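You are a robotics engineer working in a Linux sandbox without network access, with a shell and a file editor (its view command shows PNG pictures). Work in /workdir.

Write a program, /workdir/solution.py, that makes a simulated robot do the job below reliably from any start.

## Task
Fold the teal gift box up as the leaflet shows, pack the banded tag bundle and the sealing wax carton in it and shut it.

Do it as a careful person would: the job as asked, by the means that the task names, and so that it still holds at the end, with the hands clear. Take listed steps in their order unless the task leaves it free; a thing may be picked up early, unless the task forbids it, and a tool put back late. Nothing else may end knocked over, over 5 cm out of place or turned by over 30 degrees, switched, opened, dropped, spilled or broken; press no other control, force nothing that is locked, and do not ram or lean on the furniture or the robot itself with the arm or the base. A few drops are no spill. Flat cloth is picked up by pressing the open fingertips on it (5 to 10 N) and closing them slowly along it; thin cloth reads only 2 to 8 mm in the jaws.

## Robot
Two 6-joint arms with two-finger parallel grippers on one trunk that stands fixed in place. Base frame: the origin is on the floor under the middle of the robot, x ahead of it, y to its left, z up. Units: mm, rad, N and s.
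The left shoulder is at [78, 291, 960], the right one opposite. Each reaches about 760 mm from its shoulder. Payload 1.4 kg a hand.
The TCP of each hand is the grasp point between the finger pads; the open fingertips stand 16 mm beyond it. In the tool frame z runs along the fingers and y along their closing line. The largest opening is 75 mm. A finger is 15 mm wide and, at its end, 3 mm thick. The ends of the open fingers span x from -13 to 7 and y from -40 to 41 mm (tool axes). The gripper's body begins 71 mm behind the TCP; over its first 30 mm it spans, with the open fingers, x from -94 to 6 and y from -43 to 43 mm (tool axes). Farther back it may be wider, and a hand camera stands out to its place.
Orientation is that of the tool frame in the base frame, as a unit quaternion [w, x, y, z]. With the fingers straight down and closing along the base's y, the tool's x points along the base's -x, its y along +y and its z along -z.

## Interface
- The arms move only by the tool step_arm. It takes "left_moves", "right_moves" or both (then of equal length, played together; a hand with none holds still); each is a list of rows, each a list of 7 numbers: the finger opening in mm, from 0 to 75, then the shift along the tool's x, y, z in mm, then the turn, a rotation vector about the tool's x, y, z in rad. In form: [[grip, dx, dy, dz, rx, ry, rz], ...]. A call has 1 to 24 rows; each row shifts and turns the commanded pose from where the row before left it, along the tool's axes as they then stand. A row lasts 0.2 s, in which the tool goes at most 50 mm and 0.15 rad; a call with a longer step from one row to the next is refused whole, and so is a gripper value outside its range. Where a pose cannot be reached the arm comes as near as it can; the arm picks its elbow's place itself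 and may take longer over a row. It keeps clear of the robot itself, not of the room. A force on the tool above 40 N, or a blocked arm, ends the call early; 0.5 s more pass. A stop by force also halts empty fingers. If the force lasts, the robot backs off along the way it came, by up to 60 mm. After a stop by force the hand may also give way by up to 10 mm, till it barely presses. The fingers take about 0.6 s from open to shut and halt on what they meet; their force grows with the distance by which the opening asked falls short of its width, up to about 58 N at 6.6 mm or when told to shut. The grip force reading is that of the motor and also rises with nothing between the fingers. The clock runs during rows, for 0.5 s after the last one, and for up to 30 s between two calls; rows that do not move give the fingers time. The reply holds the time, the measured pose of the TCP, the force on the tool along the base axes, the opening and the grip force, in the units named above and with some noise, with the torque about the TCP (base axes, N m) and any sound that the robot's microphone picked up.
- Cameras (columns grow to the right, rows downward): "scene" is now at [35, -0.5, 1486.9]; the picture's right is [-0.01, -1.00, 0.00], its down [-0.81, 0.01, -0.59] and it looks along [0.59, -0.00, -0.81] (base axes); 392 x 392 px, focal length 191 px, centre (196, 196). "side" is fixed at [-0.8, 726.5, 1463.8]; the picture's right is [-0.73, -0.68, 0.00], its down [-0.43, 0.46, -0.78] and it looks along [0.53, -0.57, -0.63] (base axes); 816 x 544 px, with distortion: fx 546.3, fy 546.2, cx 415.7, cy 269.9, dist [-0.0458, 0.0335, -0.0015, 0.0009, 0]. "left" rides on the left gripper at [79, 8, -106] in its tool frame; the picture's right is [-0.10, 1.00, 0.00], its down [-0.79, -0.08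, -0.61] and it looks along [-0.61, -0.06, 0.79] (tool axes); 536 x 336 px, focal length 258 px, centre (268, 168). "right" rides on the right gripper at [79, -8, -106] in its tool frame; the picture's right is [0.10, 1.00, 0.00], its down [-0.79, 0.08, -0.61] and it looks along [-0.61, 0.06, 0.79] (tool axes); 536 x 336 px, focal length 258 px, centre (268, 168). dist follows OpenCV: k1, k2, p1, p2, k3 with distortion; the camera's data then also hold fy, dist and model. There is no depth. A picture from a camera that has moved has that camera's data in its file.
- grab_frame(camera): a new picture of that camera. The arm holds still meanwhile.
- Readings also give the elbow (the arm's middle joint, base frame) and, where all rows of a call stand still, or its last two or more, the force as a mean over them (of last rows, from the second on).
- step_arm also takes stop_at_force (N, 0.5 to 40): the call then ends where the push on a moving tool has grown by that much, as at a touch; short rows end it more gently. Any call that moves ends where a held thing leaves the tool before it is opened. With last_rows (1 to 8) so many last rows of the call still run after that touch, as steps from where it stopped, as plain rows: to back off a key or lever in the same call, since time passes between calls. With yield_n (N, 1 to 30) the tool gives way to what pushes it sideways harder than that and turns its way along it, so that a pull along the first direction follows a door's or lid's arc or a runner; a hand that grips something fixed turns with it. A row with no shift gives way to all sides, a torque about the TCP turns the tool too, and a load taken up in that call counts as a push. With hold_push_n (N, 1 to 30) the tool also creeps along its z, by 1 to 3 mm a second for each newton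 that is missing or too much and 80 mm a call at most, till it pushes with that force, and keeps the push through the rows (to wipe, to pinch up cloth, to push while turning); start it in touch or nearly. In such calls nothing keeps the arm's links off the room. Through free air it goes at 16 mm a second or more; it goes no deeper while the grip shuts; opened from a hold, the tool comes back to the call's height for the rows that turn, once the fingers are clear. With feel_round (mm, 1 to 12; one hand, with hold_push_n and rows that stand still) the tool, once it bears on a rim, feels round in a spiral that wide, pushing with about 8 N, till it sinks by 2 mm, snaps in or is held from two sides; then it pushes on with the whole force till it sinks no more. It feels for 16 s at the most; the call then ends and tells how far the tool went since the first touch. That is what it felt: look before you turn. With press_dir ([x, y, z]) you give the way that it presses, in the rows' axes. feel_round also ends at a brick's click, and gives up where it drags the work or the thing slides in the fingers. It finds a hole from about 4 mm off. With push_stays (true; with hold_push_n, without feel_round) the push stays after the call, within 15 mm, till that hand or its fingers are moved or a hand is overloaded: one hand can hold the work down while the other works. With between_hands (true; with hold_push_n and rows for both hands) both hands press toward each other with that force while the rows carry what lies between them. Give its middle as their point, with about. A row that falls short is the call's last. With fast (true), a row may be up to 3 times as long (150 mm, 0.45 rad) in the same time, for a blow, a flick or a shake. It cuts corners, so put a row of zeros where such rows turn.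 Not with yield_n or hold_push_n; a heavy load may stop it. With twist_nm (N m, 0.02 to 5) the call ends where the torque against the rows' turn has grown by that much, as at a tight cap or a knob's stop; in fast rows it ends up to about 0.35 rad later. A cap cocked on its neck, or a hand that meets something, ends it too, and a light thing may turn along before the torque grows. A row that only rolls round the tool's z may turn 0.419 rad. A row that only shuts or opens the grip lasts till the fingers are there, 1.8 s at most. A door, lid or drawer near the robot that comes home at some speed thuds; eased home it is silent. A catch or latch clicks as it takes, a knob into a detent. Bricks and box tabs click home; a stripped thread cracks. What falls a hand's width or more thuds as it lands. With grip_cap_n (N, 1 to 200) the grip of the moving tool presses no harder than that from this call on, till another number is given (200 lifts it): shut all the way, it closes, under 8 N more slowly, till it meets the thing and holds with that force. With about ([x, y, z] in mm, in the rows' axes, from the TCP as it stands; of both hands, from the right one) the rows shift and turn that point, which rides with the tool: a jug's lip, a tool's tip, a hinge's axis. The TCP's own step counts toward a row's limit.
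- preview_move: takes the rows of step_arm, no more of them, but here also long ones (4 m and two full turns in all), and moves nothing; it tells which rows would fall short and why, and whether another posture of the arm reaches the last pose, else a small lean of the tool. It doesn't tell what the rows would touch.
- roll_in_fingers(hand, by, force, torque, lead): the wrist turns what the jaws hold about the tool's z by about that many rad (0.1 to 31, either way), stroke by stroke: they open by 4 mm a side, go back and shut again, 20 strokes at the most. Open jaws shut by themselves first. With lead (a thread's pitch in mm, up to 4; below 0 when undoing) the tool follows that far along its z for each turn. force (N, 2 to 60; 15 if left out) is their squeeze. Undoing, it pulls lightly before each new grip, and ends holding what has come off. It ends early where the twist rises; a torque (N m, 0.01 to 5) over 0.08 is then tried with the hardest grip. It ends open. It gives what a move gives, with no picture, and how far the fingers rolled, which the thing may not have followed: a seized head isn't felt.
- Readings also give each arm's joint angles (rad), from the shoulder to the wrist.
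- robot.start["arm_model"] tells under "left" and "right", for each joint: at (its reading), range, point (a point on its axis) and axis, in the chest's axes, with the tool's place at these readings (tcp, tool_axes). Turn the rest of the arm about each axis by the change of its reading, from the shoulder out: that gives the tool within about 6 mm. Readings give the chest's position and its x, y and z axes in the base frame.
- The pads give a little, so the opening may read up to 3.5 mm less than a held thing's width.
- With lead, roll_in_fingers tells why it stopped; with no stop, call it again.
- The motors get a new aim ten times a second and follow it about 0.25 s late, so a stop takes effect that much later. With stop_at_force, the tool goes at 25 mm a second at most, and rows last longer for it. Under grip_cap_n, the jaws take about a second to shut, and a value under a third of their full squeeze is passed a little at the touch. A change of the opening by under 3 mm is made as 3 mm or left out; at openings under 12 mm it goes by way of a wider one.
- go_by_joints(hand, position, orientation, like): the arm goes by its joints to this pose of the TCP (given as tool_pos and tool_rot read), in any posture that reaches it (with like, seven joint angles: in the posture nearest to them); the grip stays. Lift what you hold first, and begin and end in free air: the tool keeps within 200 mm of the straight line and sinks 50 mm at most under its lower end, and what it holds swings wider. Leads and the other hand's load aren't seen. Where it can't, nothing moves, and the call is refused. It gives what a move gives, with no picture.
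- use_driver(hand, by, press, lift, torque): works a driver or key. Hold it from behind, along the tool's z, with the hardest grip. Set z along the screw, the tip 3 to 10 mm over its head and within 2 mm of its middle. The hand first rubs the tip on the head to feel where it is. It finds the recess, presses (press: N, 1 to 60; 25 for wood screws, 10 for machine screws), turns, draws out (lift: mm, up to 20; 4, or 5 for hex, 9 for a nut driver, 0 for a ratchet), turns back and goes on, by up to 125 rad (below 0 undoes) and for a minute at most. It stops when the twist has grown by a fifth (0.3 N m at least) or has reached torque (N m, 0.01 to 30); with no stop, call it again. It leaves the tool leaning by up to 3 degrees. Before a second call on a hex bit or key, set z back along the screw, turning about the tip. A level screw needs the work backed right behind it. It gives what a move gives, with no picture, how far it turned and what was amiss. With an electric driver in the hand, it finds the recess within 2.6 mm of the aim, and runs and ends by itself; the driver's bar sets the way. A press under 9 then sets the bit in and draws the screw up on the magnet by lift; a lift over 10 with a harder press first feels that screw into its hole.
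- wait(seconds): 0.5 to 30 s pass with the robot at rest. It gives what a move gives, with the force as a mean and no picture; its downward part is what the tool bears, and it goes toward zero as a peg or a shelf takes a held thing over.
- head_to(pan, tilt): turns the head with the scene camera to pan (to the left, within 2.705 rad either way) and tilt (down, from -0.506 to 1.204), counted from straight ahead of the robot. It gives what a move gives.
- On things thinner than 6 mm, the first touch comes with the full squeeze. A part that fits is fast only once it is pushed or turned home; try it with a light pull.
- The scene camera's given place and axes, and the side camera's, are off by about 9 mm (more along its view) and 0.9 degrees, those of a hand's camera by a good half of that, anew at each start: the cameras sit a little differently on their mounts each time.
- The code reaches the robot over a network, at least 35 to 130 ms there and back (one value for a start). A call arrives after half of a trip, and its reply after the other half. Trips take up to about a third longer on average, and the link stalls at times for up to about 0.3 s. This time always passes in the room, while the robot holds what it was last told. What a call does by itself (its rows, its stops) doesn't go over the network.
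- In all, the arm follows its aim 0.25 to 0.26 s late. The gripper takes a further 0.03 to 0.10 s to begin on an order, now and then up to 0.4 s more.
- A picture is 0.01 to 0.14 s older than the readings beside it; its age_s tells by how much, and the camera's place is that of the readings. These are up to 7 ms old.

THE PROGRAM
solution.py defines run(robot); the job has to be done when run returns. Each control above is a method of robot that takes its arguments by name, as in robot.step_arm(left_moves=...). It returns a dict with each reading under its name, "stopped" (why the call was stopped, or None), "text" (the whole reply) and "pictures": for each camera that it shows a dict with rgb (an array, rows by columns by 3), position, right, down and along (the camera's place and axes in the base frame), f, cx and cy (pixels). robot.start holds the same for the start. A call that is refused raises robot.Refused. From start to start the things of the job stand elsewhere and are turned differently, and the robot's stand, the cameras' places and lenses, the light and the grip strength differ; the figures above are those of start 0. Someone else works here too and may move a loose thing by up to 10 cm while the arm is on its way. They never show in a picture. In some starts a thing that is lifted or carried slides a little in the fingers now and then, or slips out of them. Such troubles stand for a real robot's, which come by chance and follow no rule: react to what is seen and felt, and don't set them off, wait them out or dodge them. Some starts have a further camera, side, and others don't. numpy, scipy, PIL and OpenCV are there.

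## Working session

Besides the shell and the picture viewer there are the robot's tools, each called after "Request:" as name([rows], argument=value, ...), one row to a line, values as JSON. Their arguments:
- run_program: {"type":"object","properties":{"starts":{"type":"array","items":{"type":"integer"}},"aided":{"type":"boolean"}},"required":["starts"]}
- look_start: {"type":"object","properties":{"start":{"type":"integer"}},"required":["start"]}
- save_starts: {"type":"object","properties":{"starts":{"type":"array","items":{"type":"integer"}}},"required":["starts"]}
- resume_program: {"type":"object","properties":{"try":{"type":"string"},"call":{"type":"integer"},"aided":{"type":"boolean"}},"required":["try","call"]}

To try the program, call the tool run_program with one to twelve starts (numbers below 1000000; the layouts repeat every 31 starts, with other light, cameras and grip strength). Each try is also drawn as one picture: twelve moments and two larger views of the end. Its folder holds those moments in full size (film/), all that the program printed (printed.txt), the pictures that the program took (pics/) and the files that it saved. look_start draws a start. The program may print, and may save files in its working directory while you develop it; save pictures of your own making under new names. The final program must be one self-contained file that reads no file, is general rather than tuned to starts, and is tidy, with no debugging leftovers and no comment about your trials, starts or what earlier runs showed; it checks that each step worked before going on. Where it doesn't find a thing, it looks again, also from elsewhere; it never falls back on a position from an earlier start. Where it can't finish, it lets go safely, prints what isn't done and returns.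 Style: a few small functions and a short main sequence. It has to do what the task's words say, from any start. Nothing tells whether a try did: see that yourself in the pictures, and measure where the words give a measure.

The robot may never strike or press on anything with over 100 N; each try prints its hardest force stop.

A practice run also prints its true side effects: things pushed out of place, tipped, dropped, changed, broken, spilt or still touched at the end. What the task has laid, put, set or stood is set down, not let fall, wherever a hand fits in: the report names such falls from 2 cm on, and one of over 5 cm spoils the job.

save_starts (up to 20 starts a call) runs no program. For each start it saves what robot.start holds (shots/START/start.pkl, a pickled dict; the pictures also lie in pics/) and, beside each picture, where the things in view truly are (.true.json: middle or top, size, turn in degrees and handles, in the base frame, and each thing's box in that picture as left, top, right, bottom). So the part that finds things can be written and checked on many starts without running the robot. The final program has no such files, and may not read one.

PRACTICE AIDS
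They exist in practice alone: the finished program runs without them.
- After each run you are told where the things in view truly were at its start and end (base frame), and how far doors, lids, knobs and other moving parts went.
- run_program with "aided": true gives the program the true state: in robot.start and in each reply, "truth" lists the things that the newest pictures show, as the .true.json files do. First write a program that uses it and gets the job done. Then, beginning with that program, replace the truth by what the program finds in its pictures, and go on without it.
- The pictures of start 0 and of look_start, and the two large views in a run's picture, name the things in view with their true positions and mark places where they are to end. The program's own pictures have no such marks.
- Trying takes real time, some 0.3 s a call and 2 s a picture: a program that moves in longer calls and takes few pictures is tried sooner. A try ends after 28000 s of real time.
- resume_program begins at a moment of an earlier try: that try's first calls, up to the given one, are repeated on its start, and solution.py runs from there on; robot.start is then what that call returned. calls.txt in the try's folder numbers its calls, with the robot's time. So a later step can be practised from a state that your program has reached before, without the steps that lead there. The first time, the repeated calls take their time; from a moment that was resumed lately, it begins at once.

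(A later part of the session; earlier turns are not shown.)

```bash
cd /workdir; ls; ls src runs | tail -40; wc -l src/*.py; cat dev/p2.py; cat dev/b.sh
```

```text
__pycache__
dev
old
pics
runs
shots
solution.py
src
start0
v
049_start2
049_start23
049_start3
049_start5
049_start7
050_start0
050_start12
050_start14
050_start19
050_start2
050_start23
050_start27
050_start5
050_start6
050_start9
051_start0
051_start12
051_start14
051_start19
051_start2
051_start21
051_start23
051_start25
051_start27
051_start5
051_start6
051_start9

src:
a_geo.py
b_box.py
c_see.py
d_move.py
e_find.py
f_plan.py
g_fold.py
h_front.py
i_pack.py
j_shut.py
k_main.py
   198 src/a_geo.py
    89 src/b_box.py
   312 src/c_see.py
   297 src/d_move.py
    99 src/e_find.py
   281 src/f_plan.py
   187 src/g_fold.py
   126 src/h_front.py
   194 src/i_pack.py
   164 src/j_shut.py
    85 src/k_main.py
  2032 total
LIMIT=1150
STATES={9:'/workdir/runs/051_start9/state402.pkl'}
def relock(g): expect_all(g,LOCKED,1); g.belief.fixed=tuple(LOCKED)
def plan(): return [relock,shut_box] if STATE else [survey,fold_sides,fold_front,fold_lid,pack_box,shut_box]
#!/bin/bash
cd /workdir; cat src/[a-y]_*.py dev/devrig.py "$@" > solution.py; python3 -m py_compile solution.py && echo built
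```

```bash
cd /workdir; bash dev/b.sh dev/p2.py; cat dev/devrig.py; cat src/f_plan.py src/g_fold.py
```

```text
built

import os, pickle, time, traceback
def fmt(v,n=0): return '['+' '.join(f'{x:.{n}f}' for x in v)+']'
SHORT={'left side':'near','right side':'far','front wall':'front','wall top':'top','inner wall':'inner','back wall':'back','lid':'lid','lid flap':'flap',
 'left front ear':'near front ear','right front ear':'far front ear','left back ear':'near back ear','right back ear':'far back ear','left lid wing':'near wing','right lid wing':'far wing'}
ABB={n:(''.join(w[0] for w in n.split()) if ' ' in n else n) for n in CREASES}
START=int(os.getcwd().split('start')[-1].split('_')[0]) if 'start' in os.getcwd() else -1
LINES=[]
def log(*a): LINES.append(' '.join(map(str,a))); open('log.txt','a').write(LINES[-1]+'\n')
def draw(belief,c,k=1):
    im=cv2.resize(c['rgb'][...,::-1],None,fx=k,fy=k,interpolation=cv2.INTER_CUBIC); T=inv(belief.camera(c))@belief.box()
    for n,F in panel_frames(belief.angles()).items():
        Q=apply(T@F,raised(PANELS[n][3]))
        for a,b in zip(Q,np.roll(Q,1,0)):
            if min(a[2],b[2])>10: cv2.line(im,*[tuple(int(v) for v in np.clip(((project(c,x)+.5)*k-.5)*16,-1e6,1e6)) for x in(a,b)],(0,0,255),1,cv2.LINE_AA,4)
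    return im
class Spy:
    def __init__(s,robot): s.r=robot; s.n=0; s.truth={}; s.start=robot.start; s.Refused=robot.Refused; s.log=[]; s.fresh=set(); s.t=0; s.note(robot.start); s.shown={}
    def note(s,r):
        s.fresh=set()
        for t in r.get('truth') or []: n=t['name'].replace('teal gift box ',''); s.truth[SHORT.get(n,n)]=t; s.fresh.add(SHORT.get(n,n))
        s.t=r.get('time',s.t)
    def __getattr__(s,name):
        def call(**kw):
            if s.t>LIMIT: raise TimeoutError
            r=getattr(s.r,name)(**kw); s.n+=1; s.note(r)
            s.log.append((s.n,name,kw,{k:v for k,v in r.items() if k not in('pictures','text','truth')},s.angles()))
            for k,v in r.items():
                if (k in('stopped','heard') or k.startswith(('left hand','right hand'))) and v: log(f'   !{s.n} {k[:22]}: {str(v)[:80]}')
            return r
        return call
    def angles(s): return {n:t['now'] for n,t in s.truth.items() if 'now' in t}
    def place(s): t=s.truth['teal gift box']; return vec(*t['centre'][:2],t['yaw'])
    def changes(s):
        new={n:a for n,a in s.angles().items() if abs(a-s.shown.get(n,0))>1.5}; s.shown.update(new); out=[f'{ABB[n]}={a:.0f}' for n,a in new.items()]
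        for n,t in s.truth.items():
            if 'centre' in t and 'now' not in t and 'yaw' in t and n not in CREASES:
                p=vec(*t['centre'],t['yaw'])
                if n not in s.shown: s.shown[n]=p
                elif (abs(p-s.shown[n])>(3,3,30 if 'box' in n else 3,1.5)).any(): s.shown[n]=p; out.append(n.split()[-1]+fmt(p[[0,1,3]] if 'box' in n else p))
        return ' '.join(out)
def say(g,*a): log(g.robot.n,f'{g.robot.t:.0f}s',*a,g.robot.changes())
def wrap(owner,name):
    def deco(f):
        old=owner[name] if isinstance(owner,dict) else getattr(owner,name); new=lambda *a,**k: f(old,*a,**k)
        owner.__setitem__(name,new) if isinstance(owner,dict) else setattr(owner,name,new)
    return deco
def mark(g,name=''):
    d=dict(rig={k:v for k,v in vars(g).items() if k not in('robot','arms','belief','table')},n=g.robot.n,truth=g.robot.truth,arms={h:vars(a) for h,a in g.arms.items()},belief=vars(g.belief),table=g.table and vars(g.table))
    pickle.dump(d,open(f'state{g.robot.n}.pkl','wb')); say(g,'MARK',name)
def revive(robot,state):
    d=pickle.load(open(state,'rb')); g=Rig.__new__(Rig); g.__dict__.update(d['rig']); g.robot=robot; robot.n=d['n']; robot.truth={**d['truth'],**robot.truth}
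    g.arms={h:Arm(h) for h in HANDS}; g.belief=Belief(d['belief']['mounts']); g.belief.__dict__.update(d['belief']); g.table=Table.__new__(Table); g.table.__dict__.update(d['table'])
    for h in HANDS: g.arms[h].__dict__.update(d['arms'][h])
    return g
FITS=[]; SNAP=True; LIMIT=900
def snap(g,name):
    cam='side' if 'side' in g.robot.start['pictures'] else 'scene'
    p=g.robot.grab_frame(camera=cam)['pictures'][cam]
    if 'rgb' not in p or 'position' not in p: return
    c=apply(inv(camera_pose(p)),apply(g.belief.box(),(0,20,30))); x,y=project(p,c); k=p['f']/c[2]; s=420/(460*k)
    cv2.imwrite(f'd{g.robot.n:03d}_{name}.jpg',cv2.warpAffine(p['rgb'][...,::-1],np.array([[s,0,210-s*x],[0,s,170-s*y]]),(420,320),flags=cv2.INTER_CUBIC))
@wrap(Fit,'solve')
def _(old,s):
    r=old(s); FITS.append(s.agreement(r[0])); return r
@wrap(Fit,'surprises')
def _(old,s,z,*a):
    r=old(s,z,*a)
    if r: log('   SURPRISE',{ABB[k]:v for k,v in r.items()})
    return r
@wrap(Rig,'look')
def _(old,g,camera,picture=None):
    picture=picture or g.picture(camera); b=g.belief
    pickle.dump(dict(picture={k:v for k,v in picture.items() if k not in('teal','blue')},belief=vars(b),truth=g.robot.truth,fresh=g.robot.fresh),open(f'look{g.robot.n:03d}.pkl','wb'))
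    tip=lambda: apply(inv(b.box())@g.tool(camera),FINGERTIPS) if camera in HANDS else b.place.copy()
    before=tip(); ok=old(g,camera,picture); t=g.robot.angles(); a=b.angles()
    wrong=' '.join(f'{ABB[n]}:{a[n]:.0f}/{t[n]:.0f}' for n in t if abs(a[n]-t[n])>4 and n in g.robot.fresh)
    e=b.place-g.robot.place() if 'teal gift box' in g.robot.fresh else np.zeros(3)
    say(g,f'look {camera[0]} {FITS[-1][0]:.0f}/{FITS[-1][1]}{"" if ok else " BAD"} d{fmt(tip()-before)}',('E'+fmt(e))*int((abs(e)>(5,5,2)).any()),wrong and 'W '+wrong,'|')
    cv2.imwrite(f'fit{g.robot.n:03d}.jpg',draw(b,picture)); return ok
@wrap(Move,'do')
def _(old,m,*stages,**kw):
    r=old(m,*stages,**kw); g=m.rig; h=m.hand
    if SNAP and stages[-1] not in('above','free','grip','land','level','last','near','out',0,2,4) and m.build.__qualname__[:5] not in('press','pinch','fold_'): snap(g,h[0]+'_'+str(stages[-1]))
    if stages[-1] not in('above','free') or len(stages)>1:
        held=m.holder and hasattr(m.holder,'landed') and kw.get('brace')
        say(g,' ',h[0],'+'.join(map(str,stages)),f'e{fmt(g.off_aim(h,m.aims[stages[-1]][-1]))} g{g.arms[h].width:.0f}/{g.reply[h+"_gripper_force"]:.0f}',
            f'o{g.outer_share(h,m.aims["level"][0]):.2f}' if stages[-1] in('land','level') and 'level' in m.aims else f'F{norm(m.aims["last"][-1].push):.1f}' if stages[-1]=='last' else '',
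            'h'+fmt(g.off_aim(m.holder.hand,m.holder.aims['hold'][-1])-m.holder.landed) if held else '')
    return r
@wrap(Move,'settle_on')
def _(old,m,n):
    old(m,n); log('  >',m.build.__qualname__.split('.')[0],m.hand[0],*[f'{k[:2]}{v}' for k,v in m.option.items()],f's{m.scores(m.rig.belief.place[None])[0,n]:.2f} c{m.costs[n]:.2f} pair{getattr(m,"score",0):.2f}')
@wrap(globals(),'shift_box')
def _(old,g,mover,goal):
    say(g,'SHIFT',fmt(g.belief.place),'->',fmt(goal)); old(g,mover,goal)
@wrap(Item,'locate')
def _(old,s,g,picture,middle,reach,*a):
    r=old(s,g,picture,middle,reach,*a)
    if reach[2]<90:
        t=g.robot.truth.get(s.name); say(g,'locate',s.name.split()[-1],picture['name'][0],f'{r[0]:.2f}',fmt(r[1]),t and 'true'+fmt([*t['centre'],t['yaw']]))
        pickle.dump(dict(picture={k:v for k,v in picture.items() if k not in('teal','blue')},belief=vars(g.belief),truth=g.robot.truth,args=(s.name,middle,reach,*a)),open(f'item{g.robot.n:03d}.pkl','wb'))
    return r
@wrap(Rig,'play')
def _(old,g,path,**kw):
    for h in path[0]:
        m=min(joint_room(p[h][0]) for p in path)
        if m<-.005: log('   UNREACHABLE',h,round(m,2),fmt(min((p[h][0] for p in path),key=joint_room),2))
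    return old(g,path,**kw)
for _n in ('survey','fold','fold_ears','raise_front','roll_over','lock_front','pack','lift_lid','lower_lid','shut'):
    @wrap(globals(),_n)
    def _(old,g,*a,_n=_n,**k):
        log('==',_n,*[x for x in a if isinstance(x,str)]); r=old(g,*a,**k); mark(g,_n); return r
STATE=None; STATES={}
def plan(): return [survey,fold_sides,fold_front,fold_lid,pack_box,shut_box]
def run(robot):
    global STATE
    STATE=STATE or (robot.start['time']>1 and STATES[START]); t=time.time(); robot=Spy(robot); g=revive(robot,STATE) if STATE else Rig(robot)
    try:
        for step in plan():
            try: step(g)
            except Trouble as e: say(g,'TROUBLE',e); print('TROUBLE',e); withdraw(g); break
        else: withdraw(g)
    except Exception: log(traceback.format_exc()); print(LINES[-1][-300:])
    finally: pickle.dump(robot.log,open('log.pkl','wb')); print('real',round(time.time()-t),'sim',round(robot.t))


# ---------------------------------------------------------------- choosing how to do a thing

PITCHES, FLIPS = (range(-30, 31, 10), .002), ((0, 1), 0)
BULK = 26           # so many of a hand's balls belong to its body and camera


class Move:
    """The ways in which a hand could do one thing, perhaps while the other makes the move `holder`.

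    build(**option) gives the aims, stage by stage, from 'above' to 'free'. Each choice is a pair: its values
    and their cost per unit. The fingers may meet the panels in `touches`; `folds` tells for some stages which
    creases stand otherwise by their end. A way's score is the arm's room to its limits (rad) less the costs.
    """

    def __init__(self, rig, hand, build, touches=(), folds=(), holder=None, **choices):
        self.rig, self.hand, self.build, self.holder = rig, hand, build, holder
        self.options = [dict(zip(choices, values)) for values in product(*[values for values, _ in choices.values()])]
        built = [build(**option) for option in self.options]
        self.tools, self.points, self.pushes, balls = (
            np.array([[get(aims[-1]) for aims in stages.values()] for stages in built])
            for get in (Aim.tool, lambda aim: aim.point, lambda aim: aim.push, lambda aim: aim.balls(True)))
        clear = (balls[:, :, :BULK, 2] - balls[:, :, :BULK, 3]).min((1, 2))
        for k, stage in enumerate(built[0]):
            frames = panel_frames({**rig.belief.angles(), **dict(folds).get(stage, {})})
            clear = np.min([clear, box_gap(balls[:, k, :BULK], frames) - 4, box_gap(balls[:, k, BULK:], frames, touches)], 0)
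        self.costs = .012 * np.maximum(6 - clear, 0) + [sum(norm(option[key]) * choices[key][1] for key in option) for option in self.options]

    def asked(self, boxes):
        """The joint angles at the end of each stage, and those to ask for there."""
        q = self.rig.belief.joints(self.hand, boxes @ self.tools)
        return q, pushing(self.hand, q, self.points, turned(boxes, self.pushes))

    def scores(self, places):
        """For each place of the box, the score of each option."""
        hand, boxes = self.hand, flat_pose(*places.T)[:, None, None]
        (q, asked), tools = self.asked(boxes), boxes @ self.tools
        tips = turned(tools, self.points) + tools[..., :3, 3]
        inside = np.minimum(*map(self.rig.table.inside, (tips, tips - turned(tools, self.points * (0, 2, 0)))))
        borne = np.where(self.pushes[..., 2] < -7, inside / 200 + .01, 1)
        room = np.min([joint_room(q), joint_room(asked), borne], 0).min(-1)
        far = np.maximum(norm((tips - SHOULDER[hand])[..., :2], axis=-1).max(-1) - 420, 0)
        costs = self.costs + .0002 * far + .004 * abs(q[..., 0, :] - self.rig.arms[hand].q).max(-1)
        hopeful = (room > -.05) & (costs < .3)
        room[hopeful] = np.minimum(room[hopeful], .05 + body_room(hand, arm_balls(hand, asked[hopeful], 75)).min(-1) / 200)
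        return np.minimum(room, .14) - 4 * np.maximum(.04 - room, 0) - costs

    def spaces(self, place, numbers, stages=slice(None)):
        """The balls that the arm fills in the course of some options."""
        asked = self.asked(flat_pose(*place))[1][numbers][:, stages]
        return arm_balls(self.hand, asked, 60)[:, :, 7:].reshape(len(numbers), -1, 4).astype(np.float32)

    def ways(self, places, tries=3):
        """For each place the best score, the option that has it, and the holder's option that keeps clear of that."""
        if not self.holder:
            return [(own.max(), own.argmax(), None) for own in self.scores(places)]
        found = []
        for place, own, other in zip(places, self.scores(places), self.holder.scores(places)):
            mine, theirs = np.argsort(-own)[:tries], np.argsort(-other)[:60]
            near = np.maximum(APART + 12 - gap(self.spaces(place, mine)[:, None], self.holder.spaces(place, theirs, [0, -2])), 0)
            both = .8 * np.minimum.outer(own[mine], other[theirs]) + .2 * np.maximum.outer(own[mine], other[theirs]) - .004 * near
            i, k = divmod(both.argmax(), len(theirs))
            found.append((both.max(), mine[i], theirs[k]))
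        return found

    def fitness(self, places):
        return vec(*[way[0] for way in self.ways(places)])

    def choose(self):
        self.score, own, other = self.ways(self.rig.belief.place[None], 10)[0]
        self.settle_on(own)
        if self.holder:
            self.holder.settle_on(other)

    def settle_on(self, number):
        self.number, self.option, self.space = number, self.options[number], self.spaces(self.rig.belief.place, [number])[0]

    def rebuild(self):
        self.aims = self.build(**self.option)

    def do(self, *stages, brace=0, **options):
        """Runs some stages. The holder meets that share of their sideways push."""
        ways = {self.hand: [aim for stage in stages for aim in self.aims[stage]]}
        if brace:
            hold = self.holder.aims['hold'][-1]
            ways[self.holder.hand] = [hold.but(push=hold.push - brace * aim.push * (1, 1, 0)) for aim in ways[self.hand]]
        return self.rig.go(ways, **options)

    def insist(self, stage, most, brace=0):
        """Runs a stage aim by aim, pushing harder or softer, by `most` N at most, as the hand lags or leads; gives the last change."""
        aims, more = self.aims[stage], 0
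        for aim in aims + aims[-1:] * 3:
            way = aim.push / (norm(aim.push) + 1e-6)
            self.aims['last'] = still(aim.but(push=aim.push + more * way), 1 + (aim is aims[-1]))
            self.do('last', brace=brace)
            slid = self.rig.off_aim(self.holder.hand, self.holder.aims['hold'][-1]) - self.holder.landed
            lag = (slid - self.rig.off_aim(self.hand, aim)) @ way
            if aim is aims[-1] and (abs(lag) < 2.5 or abs(more) >= most):
                break
            more = np.clip(more + np.clip(.16 * lag, -2.5, 2.5), -most, most)
        return more * way

    def come(self):
        """Brings the hand above its work; tells whether it had far to go."""
        self.rebuild()
        rig, above = self.rig, self.aims['above'][0]
        far = rig.arms[self.hand].lost or abs(rig.belief.joints(self.hand, rig.belief.box() @ above.tool()) - rig.arms[self.hand].q).max() > .3
        if far:
            rig.travel(self.hand, above)
        return far

    def take_hold(self):
        if 'grip' in self.aims:
            self.do('above', 'down', grip_cap_n=200)
            self.do('grip', grip_cap_n=32)
            if not 1 < self.rig.arms[self.hand].width + 3.5 < 14:
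                self.let_go()
< truncated lines 245-318 >
...se', 'back', 'lid'), dict.fromkeys(('down', 'hold'), dict(folds)),
                spot=(range(len(spots)), .002), roll=((-80, -40, 0, 40, 80), 0), lean=((5, 20, 35, 48), .0006), toward=((-35, 0, 35), 0))


def pinch_move(rig, hand, force, alongs, tilts=(), sides=(1, -1)):
    """The jaws take a side wall and press it down. With tilts for the hand to choose from, they set it upright."""
    def build(side, along, pitch, flip, tilt):
        at, angle = across((94 * side, 0), 90 - 90 * side, along * side, pitch, flip), rig.belief.angles()[SIDES[side]]
        x, tilt = 25 * cos(angle), tilt if tilts else (angle - 90) / 2
        shut, loose = at(0 if tilts else x, 25, tilt, 3, grip=0), at(x + .25 * max(tilt, 0), 25, tilt, 40, pace=25)
        return dict(above=[loose.shifted(0, 0, 50)], down=[loose], grip=still(shut, 6), hold=[shut.but(push=(0, 0, -force))],
                    free=[shut, loose, loose, loose.eased(0, 0, 50)])
    return Move(rig, hand, build, tuple(SIDES.values()), side=(sides, 0), along=alongs, pitch=PITCHES, flip=FLIPS,
                tilt=(tilts or (0,), .004))


# ---------------------------------------------------------------- moving the box to where the arms reach

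SIDES = {1: 'far', -1: 'near'}


def standing(rig):
    return [side for side, name in SIDES.items() if rig.belief.angles()[name] > 60]


def table_room(rig, places):
    """By how much (mm) the box would have more room at each place than it needs from other things and the table's edge."""
    frames, boxes = panel_frames(rig.belief.angles()), flat_pose(*places.T)
    shadow = [apply(frames[name], raised(rim[::4])) for name, rim in RIMS.items()]
    if rig.belief.angles()['front'] < 75:
        shadow.append(raised([(u, -190) for u in (-60, 0, 60)] + [(150, v) for v in (-130, -65, 0, 65, 130)]))
    inside = rig.table.inside(apply(boxes, raised([(-94, -87), (-94, 87), (0, 220)]))) + (15, 15, -35)
    return np.minimum(rig.table.room(apply(boxes, np.vstack(shadow))).min(1) - 12, inside.min(1))


def make_room(rig, needs, wishes=list, enough=.08):
    """Moves the box if the needed moves are hard where it lies, to where they, and the wished ones, are easier. Tells whether it did."""
    here = rig.belief.place.copy()
    room = table_room(rig, here[None])[0]
    if room > -6 and min(move.fitness(here[None])[0] for move in needs) > enough:
        return False
    shifts = product(range(-120, 121, 30), range(-200, 201, 40), range(-54, 55, 18) if standing(rig) else (0,))
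    shifts = np.array(sorted(shifts, key=norm))
    fits = [table_room(rig, here + t * shifts) > min(room - 2, 0) * (t < 1) for t in (.33, .67, 1)]
    shifts = shifts[np.all(fits, 0) | ~shifts.any(1)]
    effort = abs(shifts) @ (.00005, .00005, .00015)
    effort[0] = .01 * max(-room - 6, 0) - .015
    promise = np.min([move.scores(here + shifts).max(1) for move in needs], 0) - effort
    best = np.unique(np.r_[0, np.argsort(-promise)[:30]])
    places = here + shifts[best]
    value = np.min([move.fitness(places) for move in needs], 0) - effort[best]
    for move in wishes():
        value += .2 * np.clip(move.fitness(places), -.05, .1)
    movers = ([pinch_move(rig, hand, 0, ((0, -35, 35), .0003), sides=standing(rig)) for hand in HANDS] if standing(rig) else
              [press_move(rig, LEFT, [(0, 40), (-40, 40), (40, 40)], 7.5)])
    carried = np.hstack([mover.scores(places) for mover in movers])
    carried = np.minimum(carried, carried[0])
    value[1:] += np.minimum(carried[1:].max(1), 0)
    if value.argmax():
        which, number = divmod(carried[value.argmax()].argmax(), len(movers[0].options))
        movers[which].settle_on(number)
        rig.park(OTHER[movers[which].hand])
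        for _ in range(3):
            shift_box(rig, movers[which], places[value.argmax()])
            if norm((rig.belief.place - places[value.argmax()])[:2]) < 22:
                break
    return value.argmax() > 0


def shift_box(rig, mover, goal):
    """Slides the box over the table, by a side wall or under a pressing finger."""
    belief, hand = rig.belief, mover.hand
    mover.begin(choose=False)
    if not mover.take_hold():
        return
    start, hold, before = belief.place.copy(), mover.aims['hold'][-1], rig.tool(hand)
    held = hold.place + rig.off_aim(hand, hold)
    toward = np.r_[(goal - start)[:2], 0] / norm((goal - start)[:2] + 1e-6)
    carried = 1 if 'grip' in mover.aims else .69        # card under a pressing finger lags behind
    goal = start + (goal - start) / carried * (1, 1, 'grip' in mover.aims)
    drag = -.6 * hold.push[2] * toward
    way = [hold.seen_from(flat_pose(*(start + t * (goal - start)))) for t in (.05, .25, .5, .75, 1)]
    rig.go({hand: [aim.but(push=aim.push + drag, pace=18) for aim in way] + way[-1:]}, pose())
    D = rig.tool(hand) @ inv(before)
    belief.place[2] += np.degrees(np.arctan2(D[1, 0] - D[0, 1], D[0, 0] + D[1, 1])) * ('grip' in mover.aims)
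    belief.place[:2] += carried * (apply(rig.tool(hand), hold.point) - apply(belief.box(), held))[:2]
    mover.let_go()
    if 'grip' in mover.aims:
        belief.expect(SIDES[mover.option['side']], 80, 3)
    sight(rig, hand, 8 / carried, 4 / carried)


# ---------------------------------------------------------------- creasing panels with one hand

# The crease's middle, the heading outward, the panel's length, the angle to fold to, and the angle that has to stay.
FOLDS = {'far': ((94, 0), 0, 51.2, 150, 78), 'near': ((-94, 0), 180, 51.2, 150, 78),
         'top': ((0, -137.6), -90, 54.4, 162, 84), 'front': ((0, -86.6), -90, 58, 86, 11), 'flap': ((0, 300.6), 90, 42.4, 110, 55),
         'far wing': ((89.6, 235), 0, 42.9, 168, 87), 'near wing': ((-89.6, 235), 180, 42.9, 168, 87)}


DIP = -3.3          # the tilt at which both open fingertips should meet the table


def bent(rig, name):
    """How far a panel stands up; the two creases at the top of the front wall count as one."""
    angles = rig.belief.angles()
    return angles[name] + (angles['inner'] if name == 'top' else 0)


def expect_all(rig, angles, spread):
    for name, angle in angles.items():
        rig.belief.expect(name, angle, spread)


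def expect_bent(rig, name, angle, spread):
    if name == 'top':
        expect_all(rig, {'top': angle / 2, 'inner': angle / 2}, 6 + .35 * angle)
        rig.belief.learn(lambda x: x[Belief.ANGLE + CREASES.index('top'):][:2].sum(), angle, spread)
    else:
        rig.belief.expect(name, angle, spread)
    if name == 'front':
        rig.belief.loosen(('near', 'far', 'near front ear', 'far front ear', 'inner'), 4)


def lift_aims(at, angle, length, goal, tilt, dip):
    """One finger pins the card inside the crease, the other clamps the panel's edge, and the hand tips about the first."""
    edge = length * cos(angle) + HALF * sin(angle)
    inset = min((67 if angle < 12 else 69) - edge, 30)
    wide, grip = min(75, inset + edge + 9), inset * cos(tilt) + length * max(cos(goal - tilt), 0) + HALF

    def pinned(tilt, force, grip=grip, pace=40, width=inset + edge):
        return at(-inset, 2, tilt, width, -1, (0, -force), pace, grip)
    down = pinned(dip, 25, None, width=wide)
    return dict(above=[at(9 - inset, 70, 0, wide, -1)], land=[at(9 - inset, 28, dip, wide, -1), *landing(down)], level=still(down, 2),
                grip=still(pinned(dip + 1.2 * (angle > 12), 25), 6),
                fold=[pinned(dip + 3, 25), pinned(tilt, 25, pace=22), *still(pinned(tilt, 25), 3)],
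                free=[pinned(tilt, 22, 75), pinned(tilt - 5, 12, 75), at(-inset, 7, tilt - 10, 75, -1), at(-inset - 4, 70, 5, 75, -1)])


def overfold_aims(at, angle, length, goal):
    """One finger pins the card far inside the crease; the other draws the standing panel over, its tip on an arc."""
    inset = min(max(52, length + 3), 68 - length * cos(angle) - HALF * sin(angle))
    arc = [(inset + .58 * inset * cos(a) + HALF * sin(a), .58 * inset * sin(a) - HALF * cos(a) - HALF) for a in np.linspace(58, goal, 9)]
    arc = [(np.degrees(np.arctan2(z, x)), min(np.hypot(x, z), 75)) for x, z in arc]
    way = [tuple(np.array((3, 75)) * (1 - t) + np.array(arc[0]) * t) for t in (.33, .67)] + arc

    def pinned(tilt, width, force, pace=40):
        return at(-inset, 2, tilt, width, -1, (0, -force), pace, width - 1.5 * (force > 20 and width < 72))
    return dict(above=[at(-inset, 70, 3, 75, -1)], land=landing(pinned(3, 75, 20)),
                fold=[pinned(*step, 21 + i, 15) for i, step in enumerate(way[:7])],
                more=[pinned(*step, 27, 25) for step in way[7:]] + still(pinned(*way[-1], 27), 13),
                free=[pinned(*way[7], 18), pinned(*way[4], 10), pinned(15, 75, 4), at(-inset, 10, 10, 75, -1), at(-inset, 70, 5, 75, -1)])


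def fold_move(rig, name, lifting=False):
    origin, heading, length, goal, _ = FOLDS[name]
    lifting = lifting or bent(rig, name) < 38 or name == 'front'

    def build(along, pitch, flip, less, dip=DIP):
        at, angle = across(origin, heading, along, pitch, flip), bent(rig, name)
        return lift_aims(at, angle, length, goal, 44 - less, dip) if lifting else overfold_aims(at, angle, length, goal)
    slide = 35 if name in ('far', 'near', 'flap') else 15
    touches = [other for other in PANELS if name in lineage(other)] + [PANELS[name][0]]
    return Move(rig, LEFT, build, touches, along=((0, -slide, slide), .0004),
                pitch=(range(-20, 21, 10), .003) if bent(rig, name) < 12 else PITCHES, flip=FLIPS, less=((0, 8, 15) if lifting else (0,), .002))


def level(move, dip):
    """Tips the hand till the outer finger rests on the table too."""
    for _ in range(4):
        if dip != DIP:
            move.aims = move.build(**move.option, dip=dip)
            move.do('level')
        if move.rig.outer_share(move.hand, move.aims['level'][0]) > .1:
            return
        dip -= 1.2


def fold(rig, name, wishes=list):
    """Folds a panel again and again till it stays far enough up."""
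    goal, enough = FOLDS[name][3:]
    misses, stiff = 0, name == 'top'        # it takes a hard lift at the corner to break both creases at the top
    for cycle in range(12):
        before = bent(rig, name)
        if before > enough - 1.5 * misses * (before > enough - 8):
            return
        move = fold_move(rig, name, stiff and before < 62)
        stiff = stiff and before < 28
        make_room(rig, [move], wishes, .02 if cycle else .05)
        move.begin()
        done = move.do('above', 'land', grip_cap_n=200)
        if done and 'grip' in move.aims:
            if before < 28:
                level(move, DIP - misses % 3)
            squeeze = min(15 + 1.5 * misses, 19) if before < 28 else 26
            move.do('grip', grip_cap_n=squeeze - 2)
            done = move.do('fold', 'free', grip_cap_n=squeeze)
            expect_bent(rig, name, min(1.2 * before + 18, SET * goal), 9 if name == 'front' else 15)
        elif done:
            done = move.do('fold', 'more', 'free', grip_cap_n=45)
            expect_bent(rig, name, max(before, SET * goal), 12)
        if not done:
            rig.go({move.hand: [aim.eased() for aim in move.aims['free'][-2:]]}, grip_cap_n=200)
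        sight(rig, move.hand, 7, 2.5)
        misses += bent(rig, name) < before + 4
    if bent(rig, name) < enough - 8:
        raise Trouble(f'the {name} crease does not stay folded')


# ---------------------------------------------------------------- the ears

EARS = {'front': (RIGHT, -1, 138, 66), 'back': (LEFT, 1, 160, 84)}      # the hand, the sign of v, the angle to fold to, the angle that has to stay


def ear_aims(frames, name, rest, steps, axes):
    """The edge of one open finger swings the ear in; then the jaws squeeze it toward the side wall."""
    side, t = PANELS[name][0], EARS[name.split()[1]][1]
    s, push, squeeze = 1 if side == 'far' else -1, [], []
    outer = np.sign(axes[0, 1]) * s
    point, balls = (0, -outer * 31, TIP), hand_balls(62)[BULK:]
    finger = (balls[balls[:, 1] * outer < 0, :3] - point) @ axes.T
    finger = finger[finger[:, 2] < 22]
    for angle in steps:
        along, inward = t * frames[angle][name][:3, 1], frames[angle][name][:3, 2]
        lead = finger[(finger @ (inward - .3 * along)).argmax()]
        aim, back = touching(frames[angle], name, (118 * s, t * (83.3 + 45 - lead @ along)), axes, 62, point)
        if not push:
            push.append(aim.shifted(*12 * back))
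        if angle <= max(110, rest):
            push.append(aim.but(push=-back * 1.3 * np.clip(1.5 * (angle - rest), 0, .65 * angle + 8) / 45, pace=15))
            continue
        for _ in range(2):
            other = aim.balls()[BULK:][outer * hand_balls(round(aim.opening))[BULK:, 1] > 0]
            width = np.clip(aim.opening - panel_gap(other, frames[angle], side), 4, 62)
            aim = aim.but(opening=width, point=(0, -outer * width / 2, TIP), pace=15)
        squeeze.append(aim)
    return dict(above=[push[0].shifted(0, 0, 52)], down=push[:1], push=push[1:], squeeze=squeeze + still(squeeze[-1], 10),
                free=[aim.eased() for aim in (*squeeze[::-1], *push[:0:-1][:2])] + [push[-2].eased(0, 0, 55)])


def ear_move(rig, name):
    (hand, t, last, _), s = EARS[name.split()[1]], 1 if 'far' in name else -1

    @lru_cache(None)
    def swung(angles):
        rest = dict(angles)[name]
        steps = [rest] + [a for a in (25, 50, 70, 90, 110, 122, 135, 148) if rest + 5 < a < last - 4] + [last]
        return {a: panel_frames({**dict(angles), name: a}) for a in steps}, rest, steps

    def build(flip, yaw, lean, pitch):
        frames, rest, steps = swung(tuple(rig.belief.angles().items()))
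        return ear_aims(frames, name, rest, steps, hand_axes(180 - 180 * flip + yaw, lean, yaw, pitch))
    holder = press_move(rig, OTHER[hand], [(0, -45 * t), (-40 * s, -45 * t), (-40 * s, 0)], 13)
    return Move(rig, hand, build, (name, PANELS[name][0]), holder=holder, flip=((0, 1), .02 * (t < 0)), yaw=((0, -22, 22), .001),
                lean=((0, -10, 12), .002), pitch=((0, -15, 15, -30, 30), .0015))


def fold_ears(rig, names, wishes=list):
    for name in names:
        (_, _, last, enough), side, tried = EARS[name.split()[1]], PANELS[name][0], []
        for attempt in range(4):
            if rig.belief.angles()[name] > enough - 2 * attempt:
                break
            move = ear_move(rig, name)
            move.costs[tried] += .03
            make_room(rig, [move], wishes, .02 - .03 * attempt)
            move.begin()
            tried.append(move.number)
            move.do('above', 'down', 'push', 'squeeze', grip_cap_n=14)
            reached = move.lag('squeeze') < 10
            move.let_go()
            rig.belief.expect(name, SET * last if reached else rig.belief.angles()[name], 14 if reached else 25)
            rig.belief.expect(side, rig.belief.angles()[side], 3)
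            move.holder.let_go()
            sight(rig, move.hand)
        if rig.belief.angles()[name] < enough - 10:
            raise Trouble(f'the {name} does not stay folded in')
```

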